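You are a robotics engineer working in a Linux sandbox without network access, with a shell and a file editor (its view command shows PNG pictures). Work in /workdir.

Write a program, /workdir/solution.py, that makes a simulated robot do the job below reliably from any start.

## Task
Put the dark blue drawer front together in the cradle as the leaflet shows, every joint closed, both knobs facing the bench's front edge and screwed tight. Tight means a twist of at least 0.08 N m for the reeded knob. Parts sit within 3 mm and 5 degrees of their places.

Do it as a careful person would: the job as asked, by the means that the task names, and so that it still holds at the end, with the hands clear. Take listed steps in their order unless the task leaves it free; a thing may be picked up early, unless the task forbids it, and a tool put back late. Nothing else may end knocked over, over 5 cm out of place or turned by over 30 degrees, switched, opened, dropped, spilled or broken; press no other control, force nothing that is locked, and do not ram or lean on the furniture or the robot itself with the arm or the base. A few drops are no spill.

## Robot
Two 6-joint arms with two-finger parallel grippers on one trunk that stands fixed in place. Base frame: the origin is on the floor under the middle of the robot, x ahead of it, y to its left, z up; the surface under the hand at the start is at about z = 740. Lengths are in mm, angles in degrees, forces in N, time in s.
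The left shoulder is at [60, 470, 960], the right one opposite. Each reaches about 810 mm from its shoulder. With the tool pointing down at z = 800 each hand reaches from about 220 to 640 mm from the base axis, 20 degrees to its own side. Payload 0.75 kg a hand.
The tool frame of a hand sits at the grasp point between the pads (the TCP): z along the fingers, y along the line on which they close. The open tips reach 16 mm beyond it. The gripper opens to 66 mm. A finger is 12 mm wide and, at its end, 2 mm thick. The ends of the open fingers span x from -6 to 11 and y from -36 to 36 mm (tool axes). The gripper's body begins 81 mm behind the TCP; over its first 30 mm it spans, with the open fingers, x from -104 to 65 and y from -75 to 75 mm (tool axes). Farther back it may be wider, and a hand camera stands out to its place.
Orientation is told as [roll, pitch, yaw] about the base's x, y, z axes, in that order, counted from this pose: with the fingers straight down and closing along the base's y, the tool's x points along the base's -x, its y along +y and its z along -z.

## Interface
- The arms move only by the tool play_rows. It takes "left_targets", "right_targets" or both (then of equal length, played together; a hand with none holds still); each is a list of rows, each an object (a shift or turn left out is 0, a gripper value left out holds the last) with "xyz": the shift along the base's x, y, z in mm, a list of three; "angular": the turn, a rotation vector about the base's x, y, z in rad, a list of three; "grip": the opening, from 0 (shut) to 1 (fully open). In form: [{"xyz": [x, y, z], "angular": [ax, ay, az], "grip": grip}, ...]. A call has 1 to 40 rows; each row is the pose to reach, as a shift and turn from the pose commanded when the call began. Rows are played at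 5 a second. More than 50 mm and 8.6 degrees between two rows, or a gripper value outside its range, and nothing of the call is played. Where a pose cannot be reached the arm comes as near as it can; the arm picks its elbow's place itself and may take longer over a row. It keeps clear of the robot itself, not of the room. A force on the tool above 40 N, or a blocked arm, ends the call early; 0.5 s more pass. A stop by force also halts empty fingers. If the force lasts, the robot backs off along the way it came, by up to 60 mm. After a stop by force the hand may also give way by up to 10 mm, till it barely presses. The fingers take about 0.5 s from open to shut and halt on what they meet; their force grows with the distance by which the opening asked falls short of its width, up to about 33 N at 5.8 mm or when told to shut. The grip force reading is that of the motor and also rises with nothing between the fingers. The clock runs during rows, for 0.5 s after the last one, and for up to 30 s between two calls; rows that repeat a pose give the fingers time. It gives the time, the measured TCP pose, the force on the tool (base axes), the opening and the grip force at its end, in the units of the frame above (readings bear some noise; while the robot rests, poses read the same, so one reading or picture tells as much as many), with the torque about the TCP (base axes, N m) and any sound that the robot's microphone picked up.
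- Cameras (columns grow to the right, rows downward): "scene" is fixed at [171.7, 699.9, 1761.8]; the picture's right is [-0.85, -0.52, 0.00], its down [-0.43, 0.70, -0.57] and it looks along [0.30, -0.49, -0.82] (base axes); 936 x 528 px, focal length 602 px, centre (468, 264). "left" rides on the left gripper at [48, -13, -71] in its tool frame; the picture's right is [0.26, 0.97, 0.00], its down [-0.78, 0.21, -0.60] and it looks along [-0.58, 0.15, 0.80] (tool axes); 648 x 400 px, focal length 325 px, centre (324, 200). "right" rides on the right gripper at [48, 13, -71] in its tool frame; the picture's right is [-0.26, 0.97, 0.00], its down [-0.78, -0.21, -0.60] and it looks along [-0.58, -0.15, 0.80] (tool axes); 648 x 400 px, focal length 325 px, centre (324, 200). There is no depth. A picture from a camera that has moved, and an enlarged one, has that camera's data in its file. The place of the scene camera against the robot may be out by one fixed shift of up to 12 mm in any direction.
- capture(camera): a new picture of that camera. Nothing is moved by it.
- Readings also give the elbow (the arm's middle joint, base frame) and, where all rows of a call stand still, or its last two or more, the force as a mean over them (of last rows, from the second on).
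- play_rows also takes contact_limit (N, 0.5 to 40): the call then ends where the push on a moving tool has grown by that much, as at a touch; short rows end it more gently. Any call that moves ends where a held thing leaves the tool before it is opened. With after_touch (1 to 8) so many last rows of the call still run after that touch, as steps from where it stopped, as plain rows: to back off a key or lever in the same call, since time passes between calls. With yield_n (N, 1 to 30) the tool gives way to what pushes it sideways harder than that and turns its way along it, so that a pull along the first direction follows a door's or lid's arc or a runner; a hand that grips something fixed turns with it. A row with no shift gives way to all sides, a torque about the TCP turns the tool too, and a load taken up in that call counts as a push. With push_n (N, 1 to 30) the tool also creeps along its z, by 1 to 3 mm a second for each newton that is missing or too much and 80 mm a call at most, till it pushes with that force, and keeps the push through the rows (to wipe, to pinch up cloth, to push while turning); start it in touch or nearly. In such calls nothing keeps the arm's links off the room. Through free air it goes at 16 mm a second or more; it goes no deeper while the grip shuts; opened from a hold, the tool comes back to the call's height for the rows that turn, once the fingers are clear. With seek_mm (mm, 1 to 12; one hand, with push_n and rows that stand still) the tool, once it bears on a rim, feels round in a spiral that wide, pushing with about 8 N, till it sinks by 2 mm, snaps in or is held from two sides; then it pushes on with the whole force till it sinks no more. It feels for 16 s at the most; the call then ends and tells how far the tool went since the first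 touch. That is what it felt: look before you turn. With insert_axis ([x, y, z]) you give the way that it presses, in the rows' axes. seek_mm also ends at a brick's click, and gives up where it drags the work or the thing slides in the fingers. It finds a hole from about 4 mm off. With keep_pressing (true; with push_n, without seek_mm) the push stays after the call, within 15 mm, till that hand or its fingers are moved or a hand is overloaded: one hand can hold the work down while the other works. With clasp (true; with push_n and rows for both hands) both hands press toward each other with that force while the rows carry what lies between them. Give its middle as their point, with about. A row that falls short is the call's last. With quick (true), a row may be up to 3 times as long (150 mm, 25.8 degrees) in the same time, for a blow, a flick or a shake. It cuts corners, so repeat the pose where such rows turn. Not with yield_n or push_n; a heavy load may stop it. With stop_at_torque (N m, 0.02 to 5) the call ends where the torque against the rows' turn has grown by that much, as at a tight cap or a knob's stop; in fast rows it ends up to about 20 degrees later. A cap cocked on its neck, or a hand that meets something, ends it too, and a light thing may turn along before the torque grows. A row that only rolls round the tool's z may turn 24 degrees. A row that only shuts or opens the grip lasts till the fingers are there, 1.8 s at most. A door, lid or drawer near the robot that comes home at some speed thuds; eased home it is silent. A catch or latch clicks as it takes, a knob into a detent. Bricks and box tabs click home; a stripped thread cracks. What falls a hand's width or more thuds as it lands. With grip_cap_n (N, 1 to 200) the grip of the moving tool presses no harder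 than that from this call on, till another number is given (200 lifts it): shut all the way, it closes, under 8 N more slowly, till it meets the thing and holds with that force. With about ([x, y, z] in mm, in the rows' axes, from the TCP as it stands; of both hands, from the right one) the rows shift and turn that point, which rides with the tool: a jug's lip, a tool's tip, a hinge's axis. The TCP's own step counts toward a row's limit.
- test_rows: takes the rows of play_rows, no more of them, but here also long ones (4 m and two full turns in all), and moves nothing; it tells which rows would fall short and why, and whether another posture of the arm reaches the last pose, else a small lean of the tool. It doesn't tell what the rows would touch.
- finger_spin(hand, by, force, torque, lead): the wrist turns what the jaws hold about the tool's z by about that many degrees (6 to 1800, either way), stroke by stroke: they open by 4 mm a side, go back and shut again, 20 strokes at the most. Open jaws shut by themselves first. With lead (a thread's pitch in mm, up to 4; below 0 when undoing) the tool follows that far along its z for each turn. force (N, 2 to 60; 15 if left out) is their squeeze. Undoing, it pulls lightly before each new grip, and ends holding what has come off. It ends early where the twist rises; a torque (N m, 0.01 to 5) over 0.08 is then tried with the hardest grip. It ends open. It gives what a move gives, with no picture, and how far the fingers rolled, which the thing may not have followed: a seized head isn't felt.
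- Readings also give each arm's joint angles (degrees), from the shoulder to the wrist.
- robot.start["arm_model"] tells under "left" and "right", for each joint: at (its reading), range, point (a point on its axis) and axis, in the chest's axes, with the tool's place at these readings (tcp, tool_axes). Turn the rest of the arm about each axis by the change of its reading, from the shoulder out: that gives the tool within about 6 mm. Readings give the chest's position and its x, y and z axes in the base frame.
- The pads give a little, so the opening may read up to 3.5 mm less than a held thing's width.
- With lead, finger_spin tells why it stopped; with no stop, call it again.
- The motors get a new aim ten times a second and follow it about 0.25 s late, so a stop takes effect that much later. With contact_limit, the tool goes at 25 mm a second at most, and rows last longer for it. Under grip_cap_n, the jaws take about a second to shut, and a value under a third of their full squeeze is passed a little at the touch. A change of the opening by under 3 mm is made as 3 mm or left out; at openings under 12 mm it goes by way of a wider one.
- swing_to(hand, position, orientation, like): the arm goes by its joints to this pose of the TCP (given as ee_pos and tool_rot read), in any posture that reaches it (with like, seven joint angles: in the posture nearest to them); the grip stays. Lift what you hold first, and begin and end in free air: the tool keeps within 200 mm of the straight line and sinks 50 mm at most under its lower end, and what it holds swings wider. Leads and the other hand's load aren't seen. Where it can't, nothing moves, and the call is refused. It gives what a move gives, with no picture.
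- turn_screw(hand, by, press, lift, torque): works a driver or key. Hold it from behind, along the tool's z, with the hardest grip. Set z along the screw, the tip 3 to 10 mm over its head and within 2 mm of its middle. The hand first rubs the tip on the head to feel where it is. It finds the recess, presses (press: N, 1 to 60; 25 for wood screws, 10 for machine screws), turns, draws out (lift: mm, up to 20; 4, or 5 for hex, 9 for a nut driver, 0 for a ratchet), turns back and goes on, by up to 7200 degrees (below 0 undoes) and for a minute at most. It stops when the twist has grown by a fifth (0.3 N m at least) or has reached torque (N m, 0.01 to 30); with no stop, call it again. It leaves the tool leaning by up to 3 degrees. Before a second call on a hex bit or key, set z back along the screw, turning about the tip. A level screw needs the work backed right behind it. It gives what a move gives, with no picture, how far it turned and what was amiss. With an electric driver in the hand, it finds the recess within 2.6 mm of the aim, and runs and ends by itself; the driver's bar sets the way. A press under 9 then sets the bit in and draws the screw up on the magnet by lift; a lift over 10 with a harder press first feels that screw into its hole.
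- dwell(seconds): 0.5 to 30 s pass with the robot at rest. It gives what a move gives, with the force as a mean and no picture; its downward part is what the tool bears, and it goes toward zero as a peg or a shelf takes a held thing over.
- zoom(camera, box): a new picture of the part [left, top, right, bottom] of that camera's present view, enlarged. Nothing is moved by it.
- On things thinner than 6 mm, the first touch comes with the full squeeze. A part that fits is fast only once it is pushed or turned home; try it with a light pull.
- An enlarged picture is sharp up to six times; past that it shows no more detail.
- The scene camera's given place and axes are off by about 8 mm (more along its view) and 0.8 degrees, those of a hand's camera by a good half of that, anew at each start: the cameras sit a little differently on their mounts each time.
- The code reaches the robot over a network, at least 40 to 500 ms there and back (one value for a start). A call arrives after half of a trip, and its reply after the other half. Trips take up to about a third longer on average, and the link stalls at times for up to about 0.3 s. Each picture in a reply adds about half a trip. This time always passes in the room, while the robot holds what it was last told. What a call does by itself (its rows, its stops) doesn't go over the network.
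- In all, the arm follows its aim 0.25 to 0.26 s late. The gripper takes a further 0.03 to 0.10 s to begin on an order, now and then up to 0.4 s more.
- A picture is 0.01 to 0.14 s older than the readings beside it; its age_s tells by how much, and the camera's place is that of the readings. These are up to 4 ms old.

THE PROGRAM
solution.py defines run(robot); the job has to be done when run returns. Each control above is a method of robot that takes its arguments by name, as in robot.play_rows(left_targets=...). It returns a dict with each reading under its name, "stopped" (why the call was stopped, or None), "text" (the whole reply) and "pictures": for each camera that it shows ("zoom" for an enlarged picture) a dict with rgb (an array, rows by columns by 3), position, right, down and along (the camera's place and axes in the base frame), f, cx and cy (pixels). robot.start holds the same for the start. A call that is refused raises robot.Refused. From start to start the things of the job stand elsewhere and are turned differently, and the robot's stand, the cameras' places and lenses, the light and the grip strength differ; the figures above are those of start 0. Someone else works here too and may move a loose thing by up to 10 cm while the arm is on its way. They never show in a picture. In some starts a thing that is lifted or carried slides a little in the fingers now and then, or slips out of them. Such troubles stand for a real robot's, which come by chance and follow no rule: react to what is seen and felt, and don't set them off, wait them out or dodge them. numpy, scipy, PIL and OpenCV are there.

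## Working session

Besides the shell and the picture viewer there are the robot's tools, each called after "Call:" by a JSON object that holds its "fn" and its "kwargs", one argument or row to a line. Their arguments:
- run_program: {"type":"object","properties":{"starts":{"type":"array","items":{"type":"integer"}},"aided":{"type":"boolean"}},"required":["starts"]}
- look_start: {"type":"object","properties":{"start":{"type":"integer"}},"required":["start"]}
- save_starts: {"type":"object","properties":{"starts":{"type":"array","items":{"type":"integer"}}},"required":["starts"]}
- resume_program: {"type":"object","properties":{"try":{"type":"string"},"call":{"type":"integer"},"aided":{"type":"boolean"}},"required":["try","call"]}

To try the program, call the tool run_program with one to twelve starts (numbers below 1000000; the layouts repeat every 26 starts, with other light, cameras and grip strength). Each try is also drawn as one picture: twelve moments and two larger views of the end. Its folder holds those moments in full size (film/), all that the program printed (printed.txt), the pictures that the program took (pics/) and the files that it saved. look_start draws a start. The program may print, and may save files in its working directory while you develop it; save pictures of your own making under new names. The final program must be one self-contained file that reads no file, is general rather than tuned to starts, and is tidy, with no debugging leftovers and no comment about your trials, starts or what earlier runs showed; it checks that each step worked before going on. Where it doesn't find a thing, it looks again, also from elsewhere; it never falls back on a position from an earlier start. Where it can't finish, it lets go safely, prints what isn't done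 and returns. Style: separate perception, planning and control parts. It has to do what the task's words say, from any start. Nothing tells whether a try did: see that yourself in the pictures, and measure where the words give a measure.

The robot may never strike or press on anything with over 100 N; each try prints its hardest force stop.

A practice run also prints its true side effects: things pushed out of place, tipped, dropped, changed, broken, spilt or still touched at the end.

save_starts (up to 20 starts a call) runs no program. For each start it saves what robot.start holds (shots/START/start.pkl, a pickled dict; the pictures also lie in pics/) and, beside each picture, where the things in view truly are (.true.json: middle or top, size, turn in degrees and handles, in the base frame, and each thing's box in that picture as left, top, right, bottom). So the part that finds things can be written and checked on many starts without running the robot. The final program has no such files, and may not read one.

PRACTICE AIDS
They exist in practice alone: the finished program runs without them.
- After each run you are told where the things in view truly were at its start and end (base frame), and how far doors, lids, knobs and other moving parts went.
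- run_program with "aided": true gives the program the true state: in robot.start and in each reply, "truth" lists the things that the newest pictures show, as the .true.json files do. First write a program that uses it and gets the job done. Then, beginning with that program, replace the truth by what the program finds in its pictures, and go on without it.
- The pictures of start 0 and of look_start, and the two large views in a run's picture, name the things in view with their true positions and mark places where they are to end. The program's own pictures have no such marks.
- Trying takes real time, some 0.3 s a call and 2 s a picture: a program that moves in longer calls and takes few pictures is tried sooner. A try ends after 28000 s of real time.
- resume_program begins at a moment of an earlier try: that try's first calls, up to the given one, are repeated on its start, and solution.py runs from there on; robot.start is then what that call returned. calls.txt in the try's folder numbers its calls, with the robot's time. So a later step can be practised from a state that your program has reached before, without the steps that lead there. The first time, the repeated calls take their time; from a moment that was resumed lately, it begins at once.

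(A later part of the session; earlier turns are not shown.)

```bash
cd /workdir; cat dev/h_drive.py dev/i_hands.py
```

```text
# ======================================================================================
# Control: driving the soft arms
# ======================================================================================


class Drive:
    """Turns wanted joint readings into commands. It learns the arm's sag and friction as it goes.

    Rows count from a commanded pose that the robot doesn't tell, so that is estimated too.
    """

    STIFFNESS = np.array([43, 265, 227, 10.4, 37, 10.4])
    SMALLEST_MOVE = np.array([0.03, 0.03, 0.04, 0.1, 0.08, 0.12]) * DEG

    def __init__(self, hand, q):
        self.hand, self.q, self.load = hand, q, (0.0, np.zeros(3))
        self.sag = np.array([0.23, 0.07, 0.75, 0.4]) * DEG
        self.friction = np.array([0.19, 1.0, 0.45, 0.18, 0.27, 0.21]) * DEG
        self.cov = np.diag(np.r_[np.zeros(6), np.array([0.05, 0.04, 0.4, 0.4]) * DEG, 0.15 * self.friction] ** 2)
        self.forget_aim(q)

    def forget_aim(self, q):
        """Takes the command to be the one that would leave the arm at q."""
        self.q, self.way = q, np.zeros(6)
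        self.aim = self.command(q, self.way)
        self.cov[:6, :] = self.cov[:, :6] = 0
        self.cov[:6, :6] = np.diag(np.r_[np.full(3, 2 * DEG), np.full(3, 12)] ** 2)
        self.learn(q)

    def droop(self, q):
        posture = Posture(self.hand, q)
        own = posture.weight_torques()
        return np.r_[0, self.sag, 0] * own + (posture.weight_torques(*self.load) - own) / self.STIFFNESS

    def command(self, q, way):
        return Posture(self.hand, q - self.droop(q) + self.friction * way).tool

    def commands(self, path):
        """The poses to command for a path of joint readings, pushing each joint the way it has to go."""
        poses, rest, way = [], self.q, np.zeros(6)
        for q in path:
            moves = np.abs(q - rest) > self.SMALLEST_MOVE
            way, rest = np.where(moves, np.sign(q - rest), way), np.where(moves, q, rest)
            poses.append(self.command(q, way))
        self.way = way
        return poses

    def lead(self, q, force, point):
        """How far beyond q the joints must be sent to press with a force (N) at a point."""
        return Posture(self.hand, q).twists().T @ np.r_[cross(point, force), force] / 1000 / self.STIFFNESS

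    def learn(self, q):
        """Takes in where the joints came to rest in free air."""
        aimed = joint_angles(self.hand, self.aim)
        travel, self.q = np.abs(q - self.q).max(), q
        if aimed is None:
            return
        self.cov[:6, :6] += np.diag(np.r_[np.full(3, 0.1 * DEG), np.full(3, 0.3)] ** 2) * (1 + 6 * min(travel, 0.5))
        posture = Posture(self.hand, aimed)
        errors = twists(posture.tool)
        errors[3:, 3:] = np.eye(3)
        rates = np.c_[np.linalg.lstsq(posture.twists(), errors, rcond=1e-6)[0],
                      np.diag(posture.weight_torques())[:, 1:5], -np.diag(self.way)]
        noise = np.where(self.way != 0, 0.06 * DEG, 0.7 * self.friction)
        gain = self.cov @ rates.T @ np.linalg.inv(rates @ self.cov @ rates.T + np.diag(noise ** 2))
        step = gain @ (q - aimed - self.droop(q) + self.friction * self.way)
        self.cov = self.cov - gain @ rates @ self.cov
        self.aim = pose(self.aim[:3, :3] @ rotation(step[:3]), self.aim[:3, 3] + step[3:6])
        self.sag, self.friction = self.sag + step[6:10], np.maximum(self.friction + step[10:], 0.05 * DEG)


class Arms:
    """The robot's two arms: plays paths of joint readings and keeps the latest readings."""

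    ROW_SHIFT, ROW_TURN, ROW_ROLL, ROWS = 49.0, 8.4 * DEG, 23 * DEG, 40

    def __init__(self, robot):
        self.robot = robot
        self.take(robot.start)
        self.drives = {hand: Drive(hand, self.q[hand]) for hand in SIDE}

    def take(self, reply):
        self.reply = reply
        self.q = {hand: joint_angles(hand, tool_reading(reply, hand)) for hand in SIDE}
        for hand, q in self.q.items():
            if q is None:
                self.q[hand] = np.delete(reply[hand + "_joint angles"], 2) * DEG
        self.opening = {hand: reply[hand + "_grip_width"] for hand in SIDE}
        return reply

    def follow(self, paths, openings=None, free=True, **options):
        """Plays a path for each hand named; returns why it was stopped, or None."""
        stopped = self.play({hand: self.drives[hand].commands(path) for hand, path in paths.items()},
                            openings, **options)
        if free and not stopped:
            for hand in paths:
                self.drives[hand].learn(self.q[hand])
        return stopped

    def play(self, commands, openings=None, **options):
        """Commands a list of poses for each hand named, in rows that are short enough."""
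        count = max(map(len, commands.values()))
        steps = [{hand: self.drives[hand].aim for hand in commands}]
        for k in range(count):
            last, step = steps[-1], {hand: poses[min(k, len(poses) - 1)] for hand, poses in commands.items()}
            size = max(np.max(np.divide(gap(last[hand], step[hand]), (self.ROW_SHIFT, self.ROW_TURN)))
                       for hand in step)
            pieces = int(size) + 1
            steps += [{hand: blend(last[hand], step[hand], n / pieces) for hand in step}
                      for n in range(1, pieces + 1)]
        for first in range(1, len(steps), self.ROWS):
            chunk = steps[first:first + self.ROWS]
            rows = {hand + "_targets": [self._row(hand, step[hand], (openings or {}).get(hand)) for step in chunk]
                    for hand in commands}
            stopped = self.take(self.robot.play_rows(**rows, **options))["stopped"]
            for hand in commands:
                self.drives[hand].aim = chunk[-1][hand]
                if stopped:
                    self.drives[hand].forget_aim(self.q[hand])
            if stopped:
                return stopped
        return None

    def twist(self, hand, moves, squeeze):
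        """Makes some moves, each an opening and then an angle of the last joint; returns the torque at the end."""
        drive, rows, rolled = self.drives[hand], [], 0.0
        start = joint_angles(hand, drive.aim)[5]
        for opening, angle in moves:
            goal = SIDE[hand] * (angle - start)
            rows += [{"angular": (roll * drive.aim[:3, 2]).tolist(), "grip": opening / FULL_OPENING}
                     for roll in np.linspace(rolled, goal, int(abs(goal - rolled) / self.ROW_ROLL) + 2)]
            rolled = goal
        reply = self.take(self.robot.play_rows(**{hand + "_targets": rows}, grip_cap_n=squeeze))
        drive.aim, drive.q = drive.aim @ pose(rot_z(rolled)), self.q[hand]
        if reply["stopped"]:
            drive.forget_aim(self.q[hand])
        return -np.dot(reply[hand + "_wrist_torque"], drive.aim[:3, 2])

    def _row(self, hand, target, opening):
        aim = self.drives[hand].aim
        row = {"xyz": (target[:3, 3] - aim[:3, 3]).tolist(),
               "angular": rotation_vector(target[:3, :3] @ aim[:3, :3].T).tolist()}
        if opening is not None:
            row["grip"] = float(np.clip(opening / FULL_OPENING, 0, 1))
        return row


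# ======================================================================================
# Control: moving and looking
# ======================================================================================


class Setback(Exception):
    """Something didn't go as planned."""


class Lost(Setback):
    """A part isn't where it was taken to be."""

    def __init__(self, thing):
        super().__init__(f"the {thing.family} isn't where it should be")
        self.thing = thing


def joint_path(start, waypoints, stride):
    """Joint angles for rows that pass some waypoints, with about `stride` mm between them."""
    path = []
    for end in waypoints:
        count = int(np.linalg.norm((end - start) * Workspace.LEVERS) / stride) + 1
        path += [start + (end - start) * k / count for k in range(1, count + 1)] + [end]
        start = end
    return path


class Hands:
    """Moves the arms through the scene and keeps the scene up to date."""

    def __init__(self, robot):
        self.robot, self.arms, self.scene = robot, Arms(robot), Scene(robot.start)
        self.lenses = {camera: Picture(raw) for camera, raw in robot.start["pictures"].items()}
        self.back = self.bare = None
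        self.middle = np.mean([tool_reading(robot.start, hand)[1, 3] for hand in SIDE])
        self.sync()

    def sync(self):
        self.scene.read(self.arms.q, self.arms.opening)
        for hand, drive in self.arms.drives.items():
            drive.load = self.scene.load(hand)

    def arm(self, hand):
        """The arm as it truly stands."""
        scene, thing = self.scene, self.scene.held(hand)
        tool, values = scene.tools[hand], scene.belief.values
        cargo = (thing.kind, values[thing.name]) if thing else ()
        return Arm(hand, tool.q + tool.slack(values, tool.torques), values[hand][10:], scene.opening[hand], *cargo)

    def space(self):
        things = {thing: self.scene.pose(thing) for thing in self.scene.things if not thing.holder}
        back = np.full(len(Workspace.YS), 520.0) if self.back is None else self.back
        return Workspace(things, [self.arm(hand) for hand in SIDE], back, self.middle)

    def grips(self, hand):
        """Whether the fingers' opening bears out that the hand holds something."""
        thing = self.scene.held(hand)
        return bool(thing) and self.scene.opening[hand] > max(thing.grasp.width - 5, 1.2)

    # Moves

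    def follow(self, paths, opening=None, **options):
        """Plays paths of joint readings; a stop is a setback."""
        stopped = self.arms.follow(paths, dict.fromkeys(paths, opening), **options)
        self.sync()
        for hand in paths:
            if self.scene.held(hand) and not self.grips(hand):
                raise Lost(self.scene.held(hand))
        if stopped:
            raise Setback(f"the arm was stopped: {stopped}")

    def travel(self, goal, opening=None):
        """Takes an arm through free air to a posture, with the other one out of its way."""
        if not goal:
            raise Setback("a pose is out of reach")
        hand = goal.hand
        for clear_way in (False, True):
            arm, space = self.arm(hand), self.space()
            arm = arm.holding(max(arm.opening, opening or 0), arm.kind, arm.hold)
            spare = np.minimum(space.with_arms().clearance(arm.at(goal.q)), IN_TRANSIT)
            route = space.route(arm, goal.q) if clear_way or (space.clearance(arm.at(goal.q)) >= spare).all() else None
            if route:
                slack = arm.q - self.arms.q[hand]
                return self.follow({hand: [q - slack for q in joint_path(arm.q, route, 38 if arm.kind else 50)]}, opening)
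            if clear_way or self.scene.held(other(hand)):
                break
            self.park(other(hand))
        raise Setback(f"there is no way for the {hand} arm")

    def park(self, hand):
        arm = self.arm(hand)
        goal = arm.reaching(pose(TOOL_DOWN, (300, shoulder(hand)[1], 1030)))
        if np.abs(goal.q - arm.q).max() < 3 * DEG:
            return
        route = self.space().route(arm, goal.q)
        if not route:
            raise Setback(f"the {hand} arm can't get clear")
        self.follow({hand: [q - arm.q + self.arms.q[hand] for q in joint_path(arm.q, route, 50)]})

    def line(self, hand, tools, stride):
        """Joint readings along straight lines through some tool poses."""
        path, start = [], self.scene.tool(hand)
        for end in tools:
            distance, angle = gap(start, end)
            count = int(max(distance, 200 * angle) / stride) + 1
            path += [self.scene.readings_for(hand, blend(start, end, k / count)) for k in range(1, count + 1)]
            start = end
        if any(q is None for q in path):
            raise Setback(f"the {hand} arm can't reach")
        return path

    def glide(self, hand, *tools, stride=12, **options):
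        self.follow({hand: self.line(hand, tools, stride)}, **options)

    def settle(self, hand, tool, points, tolerance, way=np.zeros(3)):
        """Brings the tool to a pose, till some points (in tool axes) are within the tolerance; along `way`, thrice that."""
        for attempt in range(5):
            misses = apply(self.scene.tool(hand), points) - apply(tool, points)
            miss = np.linalg.norm(misses - np.outer(misses @ way, way) * 2 / 3, axis=1).max()
            if miss < tolerance * (1 + 0.2 * attempt):
                return
            self.glide(hand, tool)

    def press(self, hand, tool, force, stride=6):
        """Goes toward a pose in touch with something, and presses there with a force."""
        path = self.line(hand, [tool], stride)
        lead = self.arms.drives[hand].lead(path[-1], force, tool[:3, 3])
        self.follow({hand: path + [path[-1] + lead]}, free=False)

    def ease(self, hand):
        """Takes the push off the arm where it stands."""
        self.arms.drives[hand].q = self.arms.q[hand]
        self.follow({hand: [self.arms.q[hand]]}, free=False)

    def grip(self, hand, opening):
        self.arms.play({hand: [self.arms.drives[hand].aim] * 2}, {hand: opening}, grip_cap_n=HARDEST_GRIP)
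        self.sync()

    # Looks

    def view(self, camera, focus=None, lasting=False):
        """A new view; it is enlarged to the points in focus if they are small in it."""
        if focus is not None:
            lens = self.lenses[camera]
            pixels, depth = lens.pixels(self.scene.belief.pose(self.scene.camera(camera)), focus)
            size = lens.size * max((np.ptp(pixels, axis=0) + 90 * lens.f / abs(depth.mean())) / lens.size).clip(0.2, 1)
            corner = np.clip((pixels.min(0) + pixels.max(0) - size) / 2, 0, lens.size - size)
            if size[0] < 0.75 * lens.size[0]:
                raw = self.robot.zoom(camera=camera, box=np.r_[corner, corner + size].astype(int).tolist())
                return self.scene.view(camera, raw["pictures"]["zoom"], True, lasting)
        return self.scene.view(camera, self.robot.capture(camera=camera)["pictures"][camera], False, lasting)

    def expect(self, views, thing):
        """Takes in some views, which must show a thing about where it is taken to be."""
        if self.scene.track(views, [thing]):
            raise Lost(thing)

    def hidden_share(self, arm, eye, points):
        """The share of some points that a camera on this arm, in another posture, wouldn't see."""
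        scene = self.scene
        tools = {**scene.tools, arm.hand: ToolFrame(arm.hand, arm.hand + " play",
                                                    arm.q - self.arm(arm.hand).q + self.arms.q[arm.hand], 0)}
        placed = [(scene.belief.pose(frame), shape) for frame, shape in scene.bodies() + scene.robot_bodies(tools)]
        depth = first_hits(eye, points - eye, placed)[0]
        camera = arm.tool @ scene.belief.values[arm.hand + " camera"]
        lens = self.lenses[arm.hand]
        pixels, ahead = lens.pixels(camera, points)
        return np.mean((depth < 1 - 6 / np.linalg.norm(points - eye, axis=1)) | ~lens.shows(pixels, 10) | (ahead < 0))

    def viewpoint(self, hand, points, avoid=(), **wishes):
        space = self.space()
        return viewpoint(space.with_arms(*space.arms, *avoid), self.arm(hand), self.scene.belief.values[hand + " camera"],
                         points, lambda arm, eye: self.hidden_share(arm, eye, points), **wishes)

    def survey(self):
        """Looks over the whole bench with all three cameras, till everything is found."""
        scene, views = self.scene, []
        for attempt, stops in enumerate((((330, 470), (330, 300), (330, 150)), ((280, 220), (400, 400)),
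                                         ((420, 170), (280, 520)))):
            for x, y in stops:
                tools = {hand: pose(rot_z(0.3 * attempt * s) @ rot_y(12 * DEG) @ TOOL_DOWN, (x, self.middle - s * y, 1030))
                         for hand, s in SIDE.items()}
                goals = {hand: goal for hand, tool in tools.items() if (goal := self.arm(hand).reaching(tool))}
                if scene.things:
                    for goal in goals.values():
                        self.travel(goal, None if scene.held(goal.hand) else FULL_OPENING)
                else:
                    self.follow({hand: joint_path(self.arms.q[hand], [goal.q], 50) for hand, goal in goals.items()})
                views += [self.view(camera, lasting=True) for camera in ["scene"] * (y != 300) + list(SIDE)]
            tied = scene.survey(views)
            if not scene.missing():
                break
        for view, thing in itertools.product(tied, scene.loose("rail") + scene.loose("upright")):
            if not thing.identified:
                scene.read_grooves(view, thing)
        bench = scene.bench_map(tied)
        self.bare = bench.bare()
        scene.forget_views()
        if scene.missing():
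            raise Setback("not found: " + ", ".join(scene.missing()))
        if self.back is None:
            self.middle = scene.pose(scene.cradle)[1, 3]
            self.back = free_depth(self.space().things, bench.leaflet(self.middle))

    def is_bare(self, points):
        """Whether the bench under some points was seen to be empty."""
        cells = ((points[:, :2] - (BenchMap.XS[0], BenchMap.YS[0])) / BenchMap.CELL).astype(int)
        return bool((cells >= 0).all() and (cells < self.bare.shape).all() and self.bare[cells[:, 0], cells[:, 1]].all()
                    and points[:, 0].min() > BENCH_FRONT + 5)

    def identify(self):
        """Looks at the narrow faces of rails and uprights till it is known which is which and where the grooves are."""
        scene, tried = self.scene, []
        while unseen := scene.identify():
            def order(face):
                return tried.count(face), (scene.pose(face[0])[:3, :3] @ scene.narrow_face(*face)[0]) @ (1, 0, -2)

            thing, side = face = min(unseen, key=order)
            if tried.count(face) > 1:
                raise Setback(f"the groove of the {thing.family} can't be made out")
            tried.append(face)
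            T, (normal, points) = scene.pose(thing), scene.narrow_face(thing, side)
            points = apply(T, points[::16, 3:12:2].reshape(-1, 3))
            hands = sorted((hand for hand in SIDE if not scene.held(hand)), key=lambda hand: SIDE[hand] * T[1, 3])
            goal = next(filter(None, (self.viewpoint(hand, points, facing=unit(T[:3, :3] @ normal + 0.5 * EZ))
                                      for hand in hands)), None)
            if goal:
                self.travel(goal, FULL_OPENING)
                view = self.view(goal.hand)
                self.expect([view], thing)
                for part in scene.loose("rail") + scene.loose("upright"):
                    if not part.identified:
                        scene.read_grooves(view, part)
```

```bash
cd /workdir; cat dev/j_skills.py dev/k_job.py dev/z_run.py
```

```text
# ======================================================================================
# Control: taking, passing on and fitting parts
# ======================================================================================


class Fitter(Hands):
    """The skills of the job. Each checks its outcome and raises a Setback if that is wrong."""

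    PADS = np.array([(0, 0, 12), (0, 0, -12), (0, 12, 0)], float)
    NUDGES = 2.0 * np.array([(0, 0), (0, 0), (1, 0), (-1, 0), (0, 1), (0, -1)])
    KNOB_CLEAR, LIGHT_GRIP, SNUG_TWIST, TIGHT_TWIST = 39.0, 8, 0.11, 0.27

    def find(self, cameras, thing, focus=None):
        """Measures where a thing is, from the cameras named; those but the first are enlarged to the focus."""
        self.expect([self.view(camera, focus if k else None) for k, camera in enumerate(cameras)], thing)

    def grasp_of(self, thing):
        return thing.grasp.measured(self.scene.belief.values[thing.name])

    def close_on(self, hand, thing, grasp, cameras):
        """From the end of the grasp's way in: goes in by sight and shuts the fingers."""
        scene = self.scene
        self.find(cameras, thing)
        self.glide(hand, grasp.approach(scene.pose(thing))[1])
        self.find(cameras, thing)
        try:
            tool = grasp.approach(scene.pose(thing))[0]
            self.glide(hand, tool, stride=7)
            self.settle(hand, tool, self.PADS, 1.3)
            self.grip(hand, 0)
            if not grasp.width - 4.2 < scene.opening[hand] < grasp.width + 2.5:
                raise Lost(thing)
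        except Setback:
            self.open_and_leave(hand, grasp, scene.pose(thing))
            raise

    def open_and_leave(self, hand, grasp, T):
        self.grip(hand, grasp.opening)
        tools = grasp.approach(T)
        start = self.scene.tool(hand)
        self.glide(hand, *(shifted(start, tool[:3, 3] - tools[0][:3, 3]) for tool in tools[1:]), stride=8)

    def pick(self, thing, option):
        hand, grasp = option.arm.hand, option.grasp
        self.travel(option.arm, grasp.opening)
        self.close_on(hand, thing, grasp, [hand])
        self.scene.hold(hand, thing, grasp)
        self.sync()
        self.glide(hand, shifted(self.scene.tool(hand), 45 * EZ), stride=9)
        self.find([hand], thing)

    def pass_on(self, thing, meeting):
        """Hands a part to the other hand."""
        scene, giver, taker, grasp = self.scene, thing.holder, other(thing.holder), meeting.grasp
        self.travel(meeting.arm)
        self.find([giver], thing)
        self.travel(self.arm(taker).reaching(grasp.approach(scene.pose(thing))[2], 6 * DEG), grasp.opening)
        self.close_on(taker, thing, grasp, [taker, giver])
        given, T = self.grasp_of(thing), scene.pose(thing)
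        scene.hold(taker, thing, grasp)
        self.open_and_leave(giver, given, T)
        self.find([taker, giver], thing)

    def lay_down(self, thing, option):
        scene, hand = self.scene, thing.holder
        self.travel(self.arm(hand).reaching(shifted(option.pose @ option.grasp.tool, 45 * EZ), 6 * DEG))
        for height in (8, 0):
            scene.track([self.view(hand)], [thing])
            self.glide(hand, shifted(option.pose @ self.grasp_of(thing).tool, (height - 1) * EZ), stride=8, free=height > 0)
        self.ease(hand)
        grasp = self.grasp_of(thing)
        scene.let_go(thing)
        self.open_and_leave(hand, grasp, scene.pose(thing))
        self.find([hand], thing)

    # Fitting a part into its slot

    def aim(self, slot, thing, lift, roll=0.0):
        """The tool's pose with the held part so far from home, and turned so far round the way in."""
        T = self.scene.pose(slot.base.thing) @ slot.raised(lift) @ pose(rot_x(roll))
        return T @ self.grasp_of(thing).tool

    def offsets(self, slot, thing):
        """How far the part's leading points are from home: along the way in, and aside from it; and its turn."""
        T, points = inverse(self.scene.pose(slot.base.thing)) @ self.scene.pose(thing), slot.leading_points()
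        ways = apply(T, points) - apply(slot.offset, points)
        lifts = -ways @ slot.way
        return lifts, np.linalg.norm(ways + lifts[:, None] * slot.way, axis=1), gap(T, slot.offset)[1]

    def joint_points(self, slot, lift):
        """Points that show the part's leading end and what it goes into."""
        base = self.scene.pose(slot.base.thing)
        return np.vstack([apply(base @ slot.raised(lift + more), slot.leading_points()) for more in (0, 10)])

    def watch(self, hand, slot, grasp):
        """Puts the free hand's camera where it sees the joint; returns the cameras to look with."""
        arm, base, points = self.arm(hand), self.scene.pose(slot.base.thing), self.joint_points(slot, slot.depth + 6)
        tools = [base @ slot.raised(lift) @ grasp.tool for lift in (0, slot.depth / 2, slot.depth)]
        tools += grasp.approach(base @ slot.offset)[1:]
        if slot.kind is KNOB:
            tools += [tools[0] @ pose(rot_z(roll * DEG)) for roll in range(45, 360, 45)]
        avoid = [there for tool in tools if (there := arm.reaching(tool, np.pi))]
        sight = unit(points.mean(0) - self.scene.belief.pose(self.scene.camera(hand))[:3, 3])
        goal = self.viewpoint(other(hand), points, avoid, across=sight)
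        if not goal:
            self.park(other(hand))
            return [hand, "scene"]
        self.travel(goal, FULL_OPENING)
        return [hand, other(hand)]

    def line_up(self, slot, thing, entry, cameras):
        """Brings the part's leading end, by sight, just short of an entry."""
        hand, lift = thing.holder, entry + 4
        for attempt in range(7):
            self.find(cameras, thing, self.joint_points(slot, entry))
            lifts, aside, angle = self.offsets(slot, thing)
            if aside.max() < 0.9 + 0.2 * attempt and angle < (1.2 + 0.25 * attempt) * DEG and lifts.max() < lift + 4:
                return
            points = apply(self.scene.belief.values[thing.name], slot.leading_points())
            self.settle(hand, self.aim(slot, thing, lift), points, 0.8, slot.way)
        raise Setback(f"the {slot.title} can't be lined up")

    def push_in(self, slot, thing, until, nudge):
        """Pushes the part on, shifted by the nudge, till it is so far from home; False if it sticks before."""
        hand, force = thing.holder, 0.0
        way = self.scene.pose(slot.base.thing)[:3, :3] @ slot.way
        lift = self.offsets(slot, thing)[0].mean()
        while lift > until + 2.5:
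            at_entry = min(abs(lift - entry) for entry in slot.entries)
            target = max(lift - (9 if at_entry < 7 else 16), until)
            self.press(hand, shifted(self.aim(slot, thing, target), nudge * (at_entry < 7)),
                       (force + 4 * (target == 0)) * way)
            before, lift = lift, self.offsets(slot, thing)[0].mean()
            if before - lift < 2 and lift > until + 2.5:
                force += 5
                if force > (5 if min(abs(lift - entry) for entry in slot.entries) < 3 else 15):
                    return False
        return True

    def draw_back(self, slot, thing, lift):
        """Draws a held part straight back till it is so far from home."""
        way = self.scene.pose(slot.base.thing)[:3, :3] @ slot.way * (self.offsets(slot, thing)[0].min() - lift)
        self.glide(thing.holder, shifted(self.scene.tool(thing.holder), way), stride=8)

    def enter(self, slot, thing, cameras):
        """Takes a held part from before its slot to as far in as it goes without being turned."""
        for entry, until in zip(slot.entries, [entry + 5 for entry in slot.entries[1:]] + [slot.stop]):
            for nudge in self.NUDGES @ slot.across:
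                self.line_up(slot, thing, entry, cameras)
                pushed = self.push_in(slot, thing, until, nudge)
                self.scene.sway()
                self.find(cameras, thing, self.joint_points(slot, entry))
                if pushed and self.offsets(slot, thing)[0].mean() < until + 3.5:
                    break
                self.draw_back(slot, thing, entry + 5)
            else:
                raise Setback(f"the {slot.title} won't go in")

    def insert(self, slot, thing, put):
        """Takes a held part to its slot and makes it fast there."""
        scene, hand = self.scene, thing.holder
        scene.turn(thing, inverse(put.turn))
        self.travel(put.arm)
        self.find([hand], thing)
        self.glide(hand, self.aim(slot, thing, slot.depth + 12))
        cameras = self.watch(hand, slot, self.grasp_of(thing))
        try:
            self.enter(slot, thing, cameras)
            if slot.kind is KNOB:
                self.glide(hand, *(self.aim(slot, thing, slot.stop, roll * DEG) for roll in (30, 60, 90)),
                           stride=25, free=False)
        except Setback:
            if self.grips(hand):
                self.draw_back(slot, thing, slot.depth + 14)
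                raise
            if self.offsets(slot, thing)[0].mean() > slot.entries[-1] - 4:
                raise
        grasp, T = self.grasp_of(thing), scene.pose(thing)
        scene.seat(thing, slot.base.thing, slot.raised(slot.stop))
        slot.thing = thing
        self.ease(hand)
        if slot.kind is KNOB:
            return self.tighten(hand, slot, cameras)
        self.open_and_leave(hand, grasp, T)
        self.check_home(slot, cameras)

    def check_home(self, slot, cameras):
        self.find(cameras, slot.thing)
        lifts, aside, angle = self.offsets(slot, slot.thing)
        if lifts.mean() > 2.5 or lifts.max() > 5 or aside.max() > 4 or angle > 4 * DEG:
            raise Setback(f"the {slot.title} isn't home")
        self.scene.belief.observe(slot.thing.frame, slot.base.thing.frame, slot.offset, spread(0.3, 0.5))
        slot.fast = True

    def reach(self, slot):
        """Brings an open hand to the start of its way in to the part in a slot; returns the hand and its grasp."""
        thing, base = slot.thing, self.scene.pose(slot.base.thing)
        puts = Planner(self.space(), thing, slot, base).puts.values()
        put = min(puts, key=lambda option: option.cost + option.grasp.cost, default=None)
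        if not put:
            raise Setback(f"the {slot.title} is out of reach")
        hand, grasp = put.arm.hand, put.grasp.turned(put.turn)
        self.travel(self.arm(hand).reaching(grasp.approach(self.scene.pose(thing))[2], 6 * DEG), grasp.opening)
        return hand, grasp

    def press_home(self, slot):
        """Takes hold of a part in its slot, presses it down and stands it where it belongs."""
        scene, thing = self.scene, slot.thing
        hand, grasp = self.reach(slot)
        self.close_on(hand, thing, grasp, [hand])
        home = slot.nominal(scene.pose(scene.cradle))
        try:
            self.glide(hand, home @ grasp.tool, stride=4, free=False)
            self.press(hand, home @ grasp.tool, -12 * EZ)
            self.ease(hand)
            self.settle(hand, home @ grasp.tool, self.PADS, 0.8, EZ)
        finally:
            self.open_and_leave(hand, grasp, home)
        scene.sway()
        scene.seat(thing, slot.base.thing, slot.offset)
        self.check_home(slot, [hand])

    # Screwing a knob tight

    def centre_on(self, hand, slot, cameras):
        """Measures a knob on its stud and puts the open fingers round it; returns how far it is from home."""
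        scene, knob = self.scene, slot.thing
        self.grip(hand, self.KNOB_CLEAR)
        scene.sway()
        scene.belief.loosen(knob.name, spread((0, 1, 1), (1, 0.3, 0.3)))
        self.find(cameras, knob, self.joint_points(slot, THREAD))
        axes = axes_from(scene.pose(slot.base.thing)[:3, 0], scene.tool(hand)[:3, 1])
        self.settle(hand, pose(axes, apply(scene.pose(knob), -28.5 * EX)), self.PADS, 0.9)
        return self.offsets(slot, knob)[0].mean()

    def push_knob(self, hand, slot, lift):
        """Pushes a knob back to so far before its final place, since turning it draws the front forward."""
        scene = self.scene
        behind = -apply(inverse(slot.nominal(scene.pose(scene.cradle))), scene.pose(slot.thing)[:3, 3])[0] - lift
        if behind > 1.2:
            self.grip(hand, 0)
            self.glide(hand, scene.tool(hand) @ pose(None, behind * EZ), free=False)

    def twist(self, hand, moves, squeeze):
        torque = self.arms.twist(hand, moves, squeeze)
        self.sync()
        return torque

    def run_down(self, hand, start, end):
        """Turns a knob by a few strokes with a light grip; True if it has got so stiff that the fingers slip."""
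        stiff = 0
        for _ in range(5):
            torque = self.twist(hand, [(self.KNOB_CLEAR, start), (0, end)], self.LIGHT_GRIP)
            stiff = stiff + 1 if torque > self.SNUG_TWIST else 0
            if stiff == 2 or self.scene.opening[hand] < 20:
                break
        return stiff > 0

    def pull_tight(self, hand, start):
        """Turns a knob on by small steps with the hardest grip; True once it bears the tight twist."""
        self.twist(hand, [(self.KNOB_CLEAR, start)], HARDEST_GRIP)
        for angle in np.arange(1.3, 11, 1.3) * DEG:
            if self.twist(hand, [(0, start + SIDE[hand] * angle)], HARDEST_GRIP) > self.TIGHT_TWIST:
                return True
        return False

    def tighten(self, hand, slot, cameras):
        """Screws the knob that is on its stud tight, with the hand that is at it."""
        scene, snug = self.scene, False
        try:
            for count in range(10):
                lift = self.centre_on(hand, slot, cameras)
                trying = lift < 2.5 and (snug or count > 2)
                self.push_knob(hand, slot, min(max(lift, 0), THREAD - 1) - (0 if trying else 1))
                start, end = self.space().stroke(self.arm(hand))
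                if trying and self.pull_tight(hand, start):
                    slot.fast = True
                    return
                snug = self.run_down(hand, start, end)
            raise Setback(f"the {slot.title} doesn't get tight")
        finally:
            T = scene.pose(slot.thing)
            self.open_and_leave(hand, Grasp(inverse(T) @ scene.tool(hand), EX, KNOB_WIDTH, 0), T)

    def retighten(self, slot):
        hand, grasp = self.reach(slot)
        cameras = self.watch(hand, slot, grasp)
        self.find(cameras, slot.thing)
        self.glide(hand, grasp.approach(self.scene.pose(slot.thing))[1])
        self.tighten(hand, slot, cameras)


# ======================================================================================
# Control: the job
# ======================================================================================


class Job(Fitter):
    """Follows the leaflet's steps."""

    PIECES_OF_WORK, SETBACKS, CORRECTIONS = 45, 14, 3

    def __init__(self, robot):
        super().__init__(robot)
        self.steps = assembly()
        self.slots = [slot for step in self.steps[1:] for slot in step]
        self.failures, self.corrections, self.stale, self.faults = 0, 0, False, None
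        for hand in SIDE:
            self.scene.place_camera(hand, self.scene.view(hand, robot.start["pictures"][hand]))

    def take_stock(self):
        """Makes sure that every thing's place is known, and which way round it lies."""
        while self.stale or self.scene.missing() or self.scene.identify():
            if self.stale or self.scene.missing():
                self.stale = False
                self.survey()
            self.identify()
        self.steps[0][0].thing = self.scene.cradle
        self.strike_out()

    def strike_out(self):
        """Opens the slots again whose parts are gone from them."""
        for slot in self.slots:
            if slot.thing not in self.scene.things:
                slot.thing, slot.fast = None, False

    def planner(self, thing, slot=None):
        return Planner(self.space(), thing, slot, slot and self.scene.pose(slot.base.thing))

    def choose(self, slots):
        """The slot and the part that are easiest to do next, and how to take that part."""
        options = []
        for slot in slots:
            parts = [thing for thing in self.scene.loose() if thing.kind is slot.kind]
            for thing in parts:
                option = self.planner(thing, slot).best_pick(self.scene.pose(thing))
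                if option:
                    options.append(Option(option.cost, option.arm, option.grasp, slot=slot, thing=thing))
        if not options:
            raise Setback(f"no part for the {slots[0].title} can be taken")
        return cheapest(options)

    def move_aside(self, thing, slot=None):
        """Lays a held part down where it is out of the way, and can be taken for a slot."""
        scene, hand = self.scene, thing.holder
        space = built(self.space(), [s for s in self.slots if s.kind is not KNOB and s is not slot], scene.pose(scene.cradle))
        planner = Planner(space, thing, slot, slot and scene.pose(slot.base.thing))
        option = planner.resting_place(hand, self.grasp_of(thing), thing.attitude, self.is_bare)
        if not option:
            raise Setback(f"there is no room to lay the {thing.family} down")
        self.lay_down(thing, option)

    def make_room(self, slots):
        """Moves the parts away that lie where these slots are or that they would shut in."""
        scene = self.scene
        for thing in scene.loose():
            needed_now = thing.kind is slots[0].kind
            if not needed_now and thing in scene.things and shut_in(self.space(), thing, slots, scene.pose(scene.cradle)):
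                option = self.planner(thing).best_pick(scene.pose(thing))
                if not option:
                    raise Setback(f"a {thing.family} is in the way")
                self.pick(thing, option)
                self.move_aside(thing)

    def deliver(self, thing, slots):
        """Puts a held part into one of some slots, if need be by the other hand, or else lays it down."""
        slots = [slot for slot in slots if slot.kind is thing.kind]
        for _ in range(2):
            planners = [self.planner(thing, slot) for slot in slots]
            for planner in planners:
                put = planner.put(thing.holder, self.grasp_of(thing), 4 * DEG)
                if put:
                    return self.insert(planner.slot, thing, put)
            meeting = next(filter(None, (planner.handover(thing.holder, self.grasp_of(thing)) for planner in planners)), None)
            if not meeting:
                break
            self.pass_on(thing, meeting)
        self.move_aside(thing, *slots[:1])

    def open_slots(self):
        """The empty slots of the first step that isn't done."""
        return next(filter(None, ([slot for slot in step if not slot.thing] for step in self.steps[1:])), [])

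    def inspect(self):
        """Looks at the whole front from both ends; returns the slots whose parts are out of place."""
        scene = self.scene
        cradle = scene.pose(scene.cradle)
        for hand, s in SIDE.items():
            points = apply(cradle, list(itertools.product([-12], (-60 * s, -180 * s), (35, 120, 200))))
            goal = self.viewpoint(hand, points, facing=unit((-1, -1.2 * s, 0.7)), nearest=220)
            self.travel(goal, FULL_OPENING) if goal else self.park(hand)
        scene.sway()
        for slot in self.slots:
            scene.belief.loosen(slot.thing.name, spread(0.5, 0.8))
        views = [self.view(hand) for hand in SIDE]
        self.expect(views, self.steps[-2][0].thing)
        cradle = scene.pose(scene.cradle)
        errors = {slot: gap(scene.pose(slot.thing), slot.nominal(cradle)) for slot in self.slots}
        return [slot for slot, (distance, angle) in errors.items()
                if distance > (2 if slot.kind is RAIL else 2.7) or angle > 4 * DEG]

    def advance(self):
        """Does the next piece of work; returns whether there is none left."""
        for hand in SIDE:
            if self.scene.held(hand):
                self.deliver(self.scene.held(hand), self.open_slots() if self.failures < 3 else [])
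                return False
        self.take_stock()
        slots = self.open_slots()
        slack = next((slot for slot in self.slots if slot.thing and not slot.fast), None)
        if slack:
            self.retighten(slack) if slack.kind is KNOB else self.press_home(slack)
        elif slots:
            self.make_room(slots)
            choice = self.choose(slots)
            self.pick(choice.thing, choice)
            self.deliver(choice.thing, sorted(slots, key=lambda slot: slot is not choice.slot))
        else:
            self.faults = self.inspect()
            if not self.faults or self.corrections == self.CORRECTIONS:
                return True
            self.corrections += 1
            self.press_home(self.steps[-2][0])
        return False

    def recover(self, trouble):
        """Forgets what has turned out to be wrong; after two failures in a row, all is looked over again."""
        print(f"Setback: {trouble}")
        self.failures += 1
        self.stale = self.failures > 1
        for hand in SIDE:
            if self.scene.held(hand) and not self.grips(hand):
                self.scene.remove(self.scene.held(hand))
        if isinstance(trouble, Lost) and trouble.thing in self.scene.loose():
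            self.scene.remove(trouble.thing)
        self.strike_out()
        self.sync()

    def attempt(self, work):
        """Does some work and returns its result, or None after a setback."""
        try:
            return work()
        except (Setback, self.robot.Refused, np.linalg.LinAlgError) as trouble:
            self.recover(trouble)
            return None

    def carry_out(self):
        setbacks = 0
        for _ in range(self.PIECES_OF_WORK):
            finished = self.attempt(self.advance)
            if finished is None:
                setbacks += 1
            else:
                self.failures = 0
            if finished or setbacks == self.SETBACKS:
                break
        for thing in filter(None, map(self.scene.held, SIDE)):
            self.attempt(lambda: self.move_aside(thing))
        for hand in 2 * list(SIDE):
            self.attempt(lambda: self.park(hand))

    def report(self):
        undone = [slot.title for slot in self.slots if not slot.fast or slot in (self.faults or [])]
        if undone:
            return "Not done: " + ", ".join(undone)
        return "The drawer front is done." if self.faults is not None else "Not done: the last check"


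def run(robot):
    job = Job(robot)
    job.carry_out()
    print(job.report())
def run(robot):
    import traceback
    robot,job=restore(robot)
    try:
        job=job or Job(robot); job.SETBACKS=6; job.PIECES_OF_WORK=26
        for s in job.slots:
            if not hasattr(s,"fast"):
                n=next(x for st in assembly() for x in st if x.title==s.title); s.fast=bool(s.thing); s.stop=n.stop; s.across=n.across
        for k,v in dict(failures=0,corrections=0,stale=False,faults=None).items(): job.__dict__.setdefault(k,v)
        job.carry_out(); say("END",job.report()); print(job.report())
    except Exception:
        say("CRASH",traceback.format_exc()[-900:]); print(traceback.format_exc().strip().split("\n")[-1]); checkpoint(job)
```

```bash
cd /workdir; cat dev/y_debug.py; cat exp/off.py; ls exp; ls runs/018_start2 | head -30
```

```text
# ---- development only ----
import glob, io, pickle, re, sys, time
np.set_printoptions(precision=1, suppress=True, linewidth=220)
G = globals()
def _registry():
    R = {}
    for k, v in G.items():
        if isinstance(v, type) and v.__module__ == G["__name__"]: R["c:" + k] = v
        elif isinstance(v, Kind): R["k:" + k] = v; R["s:" + k] = v.shape
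        elif isinstance(v, Shape): R["h:" + k] = v
    for k, v in FINGERS.items(): R[f"f:{k}"] = v
    R["robot"] = G.get("ROBOT_NOW", R)
    return R
def dumps(obj):
    ids = {id(v): k for k, v in _registry().items()}
    f = io.BytesIO(); p = pickle.Pickler(f); p.persistent_id = lambda o: ids.get(id(o)); p.dump(obj); return f.getvalue()
def loads(b):
    R = _registry(); u = pickle.Unpickler(io.BytesIO(b)); u.persistent_load = R.__getitem__; return u.load()
class Counting:
    def __init__(self, robot):
        self._r, self.start, self.Refused, self.n, self.last = robot, robot.start, robot.Refused, 0, robot.start; self.time = robot.start['time']
    def __getattr__(self, name):
        def call(**kw):
            self.n += 1; self.last = r = getattr(self._r, name)(**kw); self.time = r.get('time', self.time)
            if "truth" in r:
                tt = r["truth"]; TRUTH["raw"] = tt
                if name in ("capture", "zoom"): TRUTH["now"] = (TRUTH.get("now", []) if TRUTH.get("n") == self.n - 1 else []) + [x for x in tt if "centre" in x]; TRUTH["n"] = self.n
            if r.get("stopped") or name in ("finger_spin",) or re.search("sound|hear|crack|click|thud", r["text"]): say("  !", name, r.get("stopped"), "|", " ".join(l for l in r["text"].split("\n") if not re.match(r"(left|right|time|chest)", l))[:420])
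            return r
        return call
def say(*a):
    r = G.get("ROBOT_NOW")
    if not r: return print(*a)
    with open("log.txt", "a") as f: print("[%d %.0f]" % (r.n, r.time), *a, file=f)
def overlay(rgb, E, gam=0.7):
    im = np.ascontiguousarray((255 * (rgb / 255.) ** gam).astype(np.uint8))
    for e in E:
        t = e.misfit(np.zeros_like(e.pixels), np.full(len(e.pixels), 1.5))[1] if hasattr(e, "offsets") else np.ones(len(e.pixels))
        for u, n, tt, f in zip(e.pixels, e.normal, t, e.firm):
            c = ((0, 255, 0) if f else (0, 220, 255)) if tt > 0.2 else (255, 0, 0)
            tn = np.array([n[1], -n[0]]) * 2
            cv2.line(im, tuple((16 * (u - tn)).astype(int).tolist()), tuple((16 * (u + tn)).astype(int).tolist()), c, 1, cv2.LINE_AA, 4)
    return im
def wrap(cls, name):
    def deco(f):
        old = getattr(cls, name); setattr(cls, name, lambda *a, **k: f(old, *a, **k))
    return deco
@wrap(Scene, "view")
def _(old, self, camera, raw, *a, **k):
    v = old(self, camera, raw, *a, **k); v.picture.rgb = raw["rgb"]; v.picture.info = {k: x for k, x in raw.items() if k != "rgb"}
    v.picture.call = G["ROBOT_NOW"].n if "ROBOT_NOW" in G else 0
    return v
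def draw(scene, views):
    ims = []
    for v in views:
        f = Fit(scene.belief, [v.with_bodies(scene.bodies())], [t.frame for t in scene.things]); f._sample()
        for e in f.edges: e.search(4, 9)
        im = overlay(v.picture.rgb, f.edges); ims.append(cv2.resize(im, None, fx=400 / im.shape[0], fy=400 / im.shape[0], interpolation=cv2.INTER_AREA))
    return np.hstack(ims)
def stash(tag, scene, views, extra=None):
    keep = [(v.picture.rgb, v.picture.channels) for v in views]
    for v in views: v.picture.rgb = v.picture.channels = None
    open(f"{tag}.pkl", "wb").write(dumps((scene, views, extra)))
    for v, k in zip(views, keep): v.picture.rgb, v.picture.channels = k
def describe(scene):
    return " ".join("%s%s" % (t.kind.name[:2] + t.name.split()[1], scene.pose(t)[:3, 3].round().astype(int)) for t in scene.things)
SUP = []
@wrap(Scene, "fit")
def _(old, self, views, things, *a):
    f = old(self, views, things, *a); c = sum(f.counts.values(), np.zeros(2)); SUP.append("%d/%d" % tuple(c)); return f
TRUTH = {}
def errs(scene, watched):
    tr = TRUTH.get("now")
    if not tr: return ""
    def err(t):
        c = apply(scene.pose(t), (t.kind.probes.min(0) + t.kind.probes.max(0)) / 2)
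        m = min(tr, key=lambda x: np.linalg.norm(np.array(x["centre"]) - c)); return c - m["centre"]
    ref = [t for t in scene.things if t.placed and t.kind is RAIL][:1]
    return "ERR " + " ".join(str(err(t) - (err(ref[0]) if ref and t is not ref[0] else 0)) for t in watched)
@wrap(Scene, "track")
def _(old, self, views, watched):
    if "ROBOT_NOW" not in G: return old(self, views, watched)
    n = G["ROBOT_NOW"].n; stash(f"look{n:04d}", self, views, watched); before = {t: self.pose(t) for t in self.things}; held = {t: self.belief.values[t.name] for t in watched}
    SUP.clear(); r = old(self, views, watched)
    cv2.imwrite(f"look{n:04d}.jpg", draw(self, views)[..., ::-1])
    gone = [t.name for t in before if t not in self.things]
    say("    look", " ".join("%s d%.1f/%.1f" % (t.name, gap(held[t], self.belief.values[t.name])[0], gap(held[t], self.belief.values[t.name])[1] / DEG) for t in watched), " ".join(SUP), "LOST" * bool(r), "GONE %s" % gone if gone else "", errs(self, watched))
    return r
@wrap(Scene, "survey")
def _(old, self, views):
    if "ROBOT_NOW" not in G: return old(self, views)
    n = G["ROBOT_NOW"].n; stash(f"survey{n:04d}", self, views); t0 = time.process_time()
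    r = old(self, views); say("survey tied", len(r), "of", len(views), describe(self), self.missing(), "%.0fs" % (time.process_time() - t0))
    return r
def checkpoint(job):
    r = G["ROBOT_NOW"]
    if "time" not in r.last: r.dwell(seconds=0.5)
    say("checkpoint"); open("state%04d_t%.2f.pkl" % (r.n, r.last["time"]), "wb").write(dumps(job))
def restore(robot):
    """The job as it was saved at the moment that this run resumes."""
    G["ROBOT_NOW"] = r = Counting(robot)
    if robot.start["time"] > 0:
        start = os.getcwd().split("start")[-1].split("_")[0]
        f = sorted(glob.glob("/workdir/runs/*start%s*/state*_t%.2f.pkl" % (start, robot.start["time"])))[-1]
        r.n = int(f.split("state")[-1][:4]); print("resumed", f)
        return r, loads(open(f, "rb").read())
    return r, None
def gd(g): return 'w%d at%s z%s x%s'%(g.width,g.tool[:3,3].round(),g.tool[:3,2].round(1),g.tool[:3,0].round(1))
@wrap(Fitter,"pick")
def _(old,self,thing,o):
    say("PICK",thing.name,o.arm.hand,gd(o.grasp),"cost %.1f"%o.cost,"q",(o.arm.q/DEG).round(),getattr(o,'slot',None) and o.slot.title); old(self,thing,o); say("  held",gd(self.grasp_of(thing)),"width",self.scene.opening[o.arm.hand])
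@wrap(Fitter,"pass_on")
def _(old,self,thing,o):
    say("PASS",thing.name,gd(o.grasp),"cost %.1f"%o.cost,o.pose[:3,3]); old(self,thing,o); say("  held",gd(self.grasp_of(thing)),"width",self.scene.opening[thing.holder])
@wrap(Fitter,"lay_down")
def _(old,self,thing,o):
    say("LAY",thing.name,o.pose[:3,3],"cost %.1f"%o.cost); old(self,thing,o)
@wrap(Fitter,"insert")
def _(old,self,slot,thing,o):
    say("INSERT",slot.title,thing.holder,"cost %.1f"%o.cost,"q",(o.arm.q/DEG).round()); return old(self,slot,thing,o)
@wrap(Fitter,"offsets")
def _(old,self,slot,thing):
    r=old(self,slot,thing); T=inverse(self.scene.pose(slot.base.thing))@self.scene.pose(thing)
    say("    lift %.1f..%.1f aside %.1f"%(r[0].min(),r[0].max(),r[1].max()),(T[:3,3]-slot.offset[:3,3]),"rot",rotation_vector(T[:3,:3]@slot.offset[:3,:3].T)/DEG,"F",np.array(self.arms.reply[thing.holder+"_ft_force"]).round() if thing.holder else ""); return r
@wrap(Fitter,"twist")
def _(old,self,hand,moves,sq):
    r=old(self,hand,moves,sq); say("  twist",[(o,round(a/DEG)) for o,a in moves],sq,"%.2f"%r,self.scene.opening[hand],self.arms.reply[hand+"_ee_pos"]); return r
@wrap(Fitter,"pull_tight")
def _(old,self,*a):
    r=old(self,*a); say("TIGHT",r); return r
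@wrap(Fitter,"press_home")
def _(old,self,slot):
    say("PRESS",slot.title); return old(self,slot)
@wrap(Fitter,"retighten")
def _(old,self,slot):
    say("RETIGHTEN",slot.title); return old(self,slot)
@wrap(Job,"inspect")
def _(old,self):
    r=old(self); c=self.scene.pose(self.scene.cradle)
    say("INSPECT",[s.title for s in r]," ".join(str((inverse(c)@self.scene.pose(s.thing))[:3,3]-s.nominal(np.eye(4))[:3,3]) for s in self.slots))
    say("  TRUE",sorted({(x["name"].split()[-1][:2],*map(int,x["centre"])) for x in TRUTH.get("now",[]) if x["name"]!="leaflet"})); return r
@wrap(Job,"advance")
def _(old,self):
    if self.scene.things: checkpoint(self)
    return old(self)
@wrap(Job,"recover")
def _(old,self,trouble):
    import traceback
    say("SETBACK",repr(trouble)[:110],[f.name for f in traceback.extract_tb(trouble.__traceback__) if f.name not in ("<lambda>","_")][2:]); return old(self,trouble)
@wrap(Fitter,"push_knob")
def _(old,self,hand,slot,lift):
    S=self.scene; say("  knob at",apply(inverse(slot.nominal(S.pose(S.cradle))),S.pose(slot.thing)[:3,3]),"want %.1f"%-lift,"true panels",sorted({x["centre"][0] for x in TRUTH.get("now",[]) if "panel" in x["name"]})); return old(self,hand,slot,lift)
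import sys,pickle,json,time,glob
for f in sorted(glob.glob('/workdir/dev/[a-y]_*.py')): exec(compile(open(f).read(),f,'exec'))
np.set_printoptions(precision=2,suppress=True,linewidth=190)
def overlay_k(rgb,E,shift=None,k=1,gam=0.7):
    im=cv2.resize((255*(rgb/255.)**gam).astype(np.uint8),None,fx=k,fy=k,interpolation=cv2.INTER_CUBIC)
    for e in E:
        sh=np.zeros_like(e.pixels) if shift is None else shift
        if hasattr(e,'offsets'): w,t=e.misfit(sh,np.full(len(sh),1.5))
        else: t=np.ones(len(sh))
        for u,n,tt,f in zip(e.pixels+sh,e.normal,t,e.firm):
            c=((0,255,0) if f else (0,220,255)) if tt>0.2 else (255,0,0)
            a=((u+0.5)*k-0.5); tn=np.array([n[1],-n[0]])*2*k
            cv2.line(im,tuple((16*(a-tn)).astype(int).tolist()),tuple((16*(a+tn)).astype(int).tolist()),c,1,cv2.LINE_AA,4)
    return im
def sheet(ims,cols,path='/tmp/a.png'):
    h=max(i.shape[0] for i in ims); w=max(i.shape[1] for i in ims)
    W=np.zeros((h*((len(ims)+cols-1)//cols),w*cols,3),np.uint8)
    for k,i in enumerate(ims): W[k//cols*h:k//cols*h+i.shape[0],k%cols*w:k%cols*w+i.shape[1]]=i
    cv2.imwrite(path,W[...,::-1])
def truth(s):
    th={}
    for f in glob.glob(f'/workdir/shots/{s%26}/pics/*.true.json'):
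        for t in json.load(open(f))['things']: th[(t['name'],tuple(t['centre']))]=t
    return [t for t in th.values() if t['name']!='leaflet']
def compare(S,s):
    tr=truth(s); o=[]
    for t in S.things:
        T=S.pose(t); c=apply(T,(t.kind.probes.min(0)+t.kind.probes.max(0))/2)
        if t.family=='cradle': o.append('cradle %s %.1f'%(T[:2,3].round(1),np.degrees(np.arctan2(T[1,0],T[0,0])))); continue
        m=min(tr,key=lambda x:np.linalg.norm(x['centre']-c)); o.append('%s/%s%s'%(t.family[:2],m['name'].split()[-1][:2],(c-m['centre']).round(0).astype(int)))
    return ' '.join(o)
def readq(r): return {h:joint_angles(h,tool_reading(r,h)) for h in SIDE},{h:r[h+'_grip_width'] for h in SIDE}

def load(path):
    """scene, views, extra of a stashed look or survey"""
    S,V,X=loads(open(path,'rb').read()); d=os.path.dirname(path)
    calls=[int(l.split()[0]) for l in open(d+'/calls.txt') if 'capture' in l or 'zoom' in l]
    files=dict(zip(calls[::-1],sorted(glob.glob(d+'/pics/*.png'))[::-1]))
    for v in V:
        f=[files[v.picture.call]]
        rgb=cv2.imread(f[0])[...,::-1]; p=Picture(dict(v.picture.info,rgb=rgb),v.picture.balance); p.rgb=rgb; p.info=v.picture.info; p.call=v.picture.call; v.picture=p
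    return S,V,X
an1.py
common.py
e1.py
e2.py
e3.py
ed.py
finger.pkl
fitfinger.py
fitshape.py
hid.py
hid2.py
hull.py
k1.py
kp.py
kp2.py
kp3.py
l1.py
l2.py
off.py
p1.py
p2.py
p3.py
p4.py
p5.py
r1.py
s1.py
s2.py
shapefit.py
shapes0.py
t1.py
t2.py
t3.py
t4.py
t5.py
t6.py
x1.py
x2.py
calls.txt
film
film.png
log.txt
look0013.jpg
look0013.pkl
look0015.jpg
look0015.pkl
look0017.jpg
look0017.pkl
look0019.jpg
look0019.pkl
look0021.jpg
look0021.pkl
look0027.jpg
look0027.pkl
pics
printed.txt
solution.py
state0028_t46.30.pkl
survey0011.pkl
```

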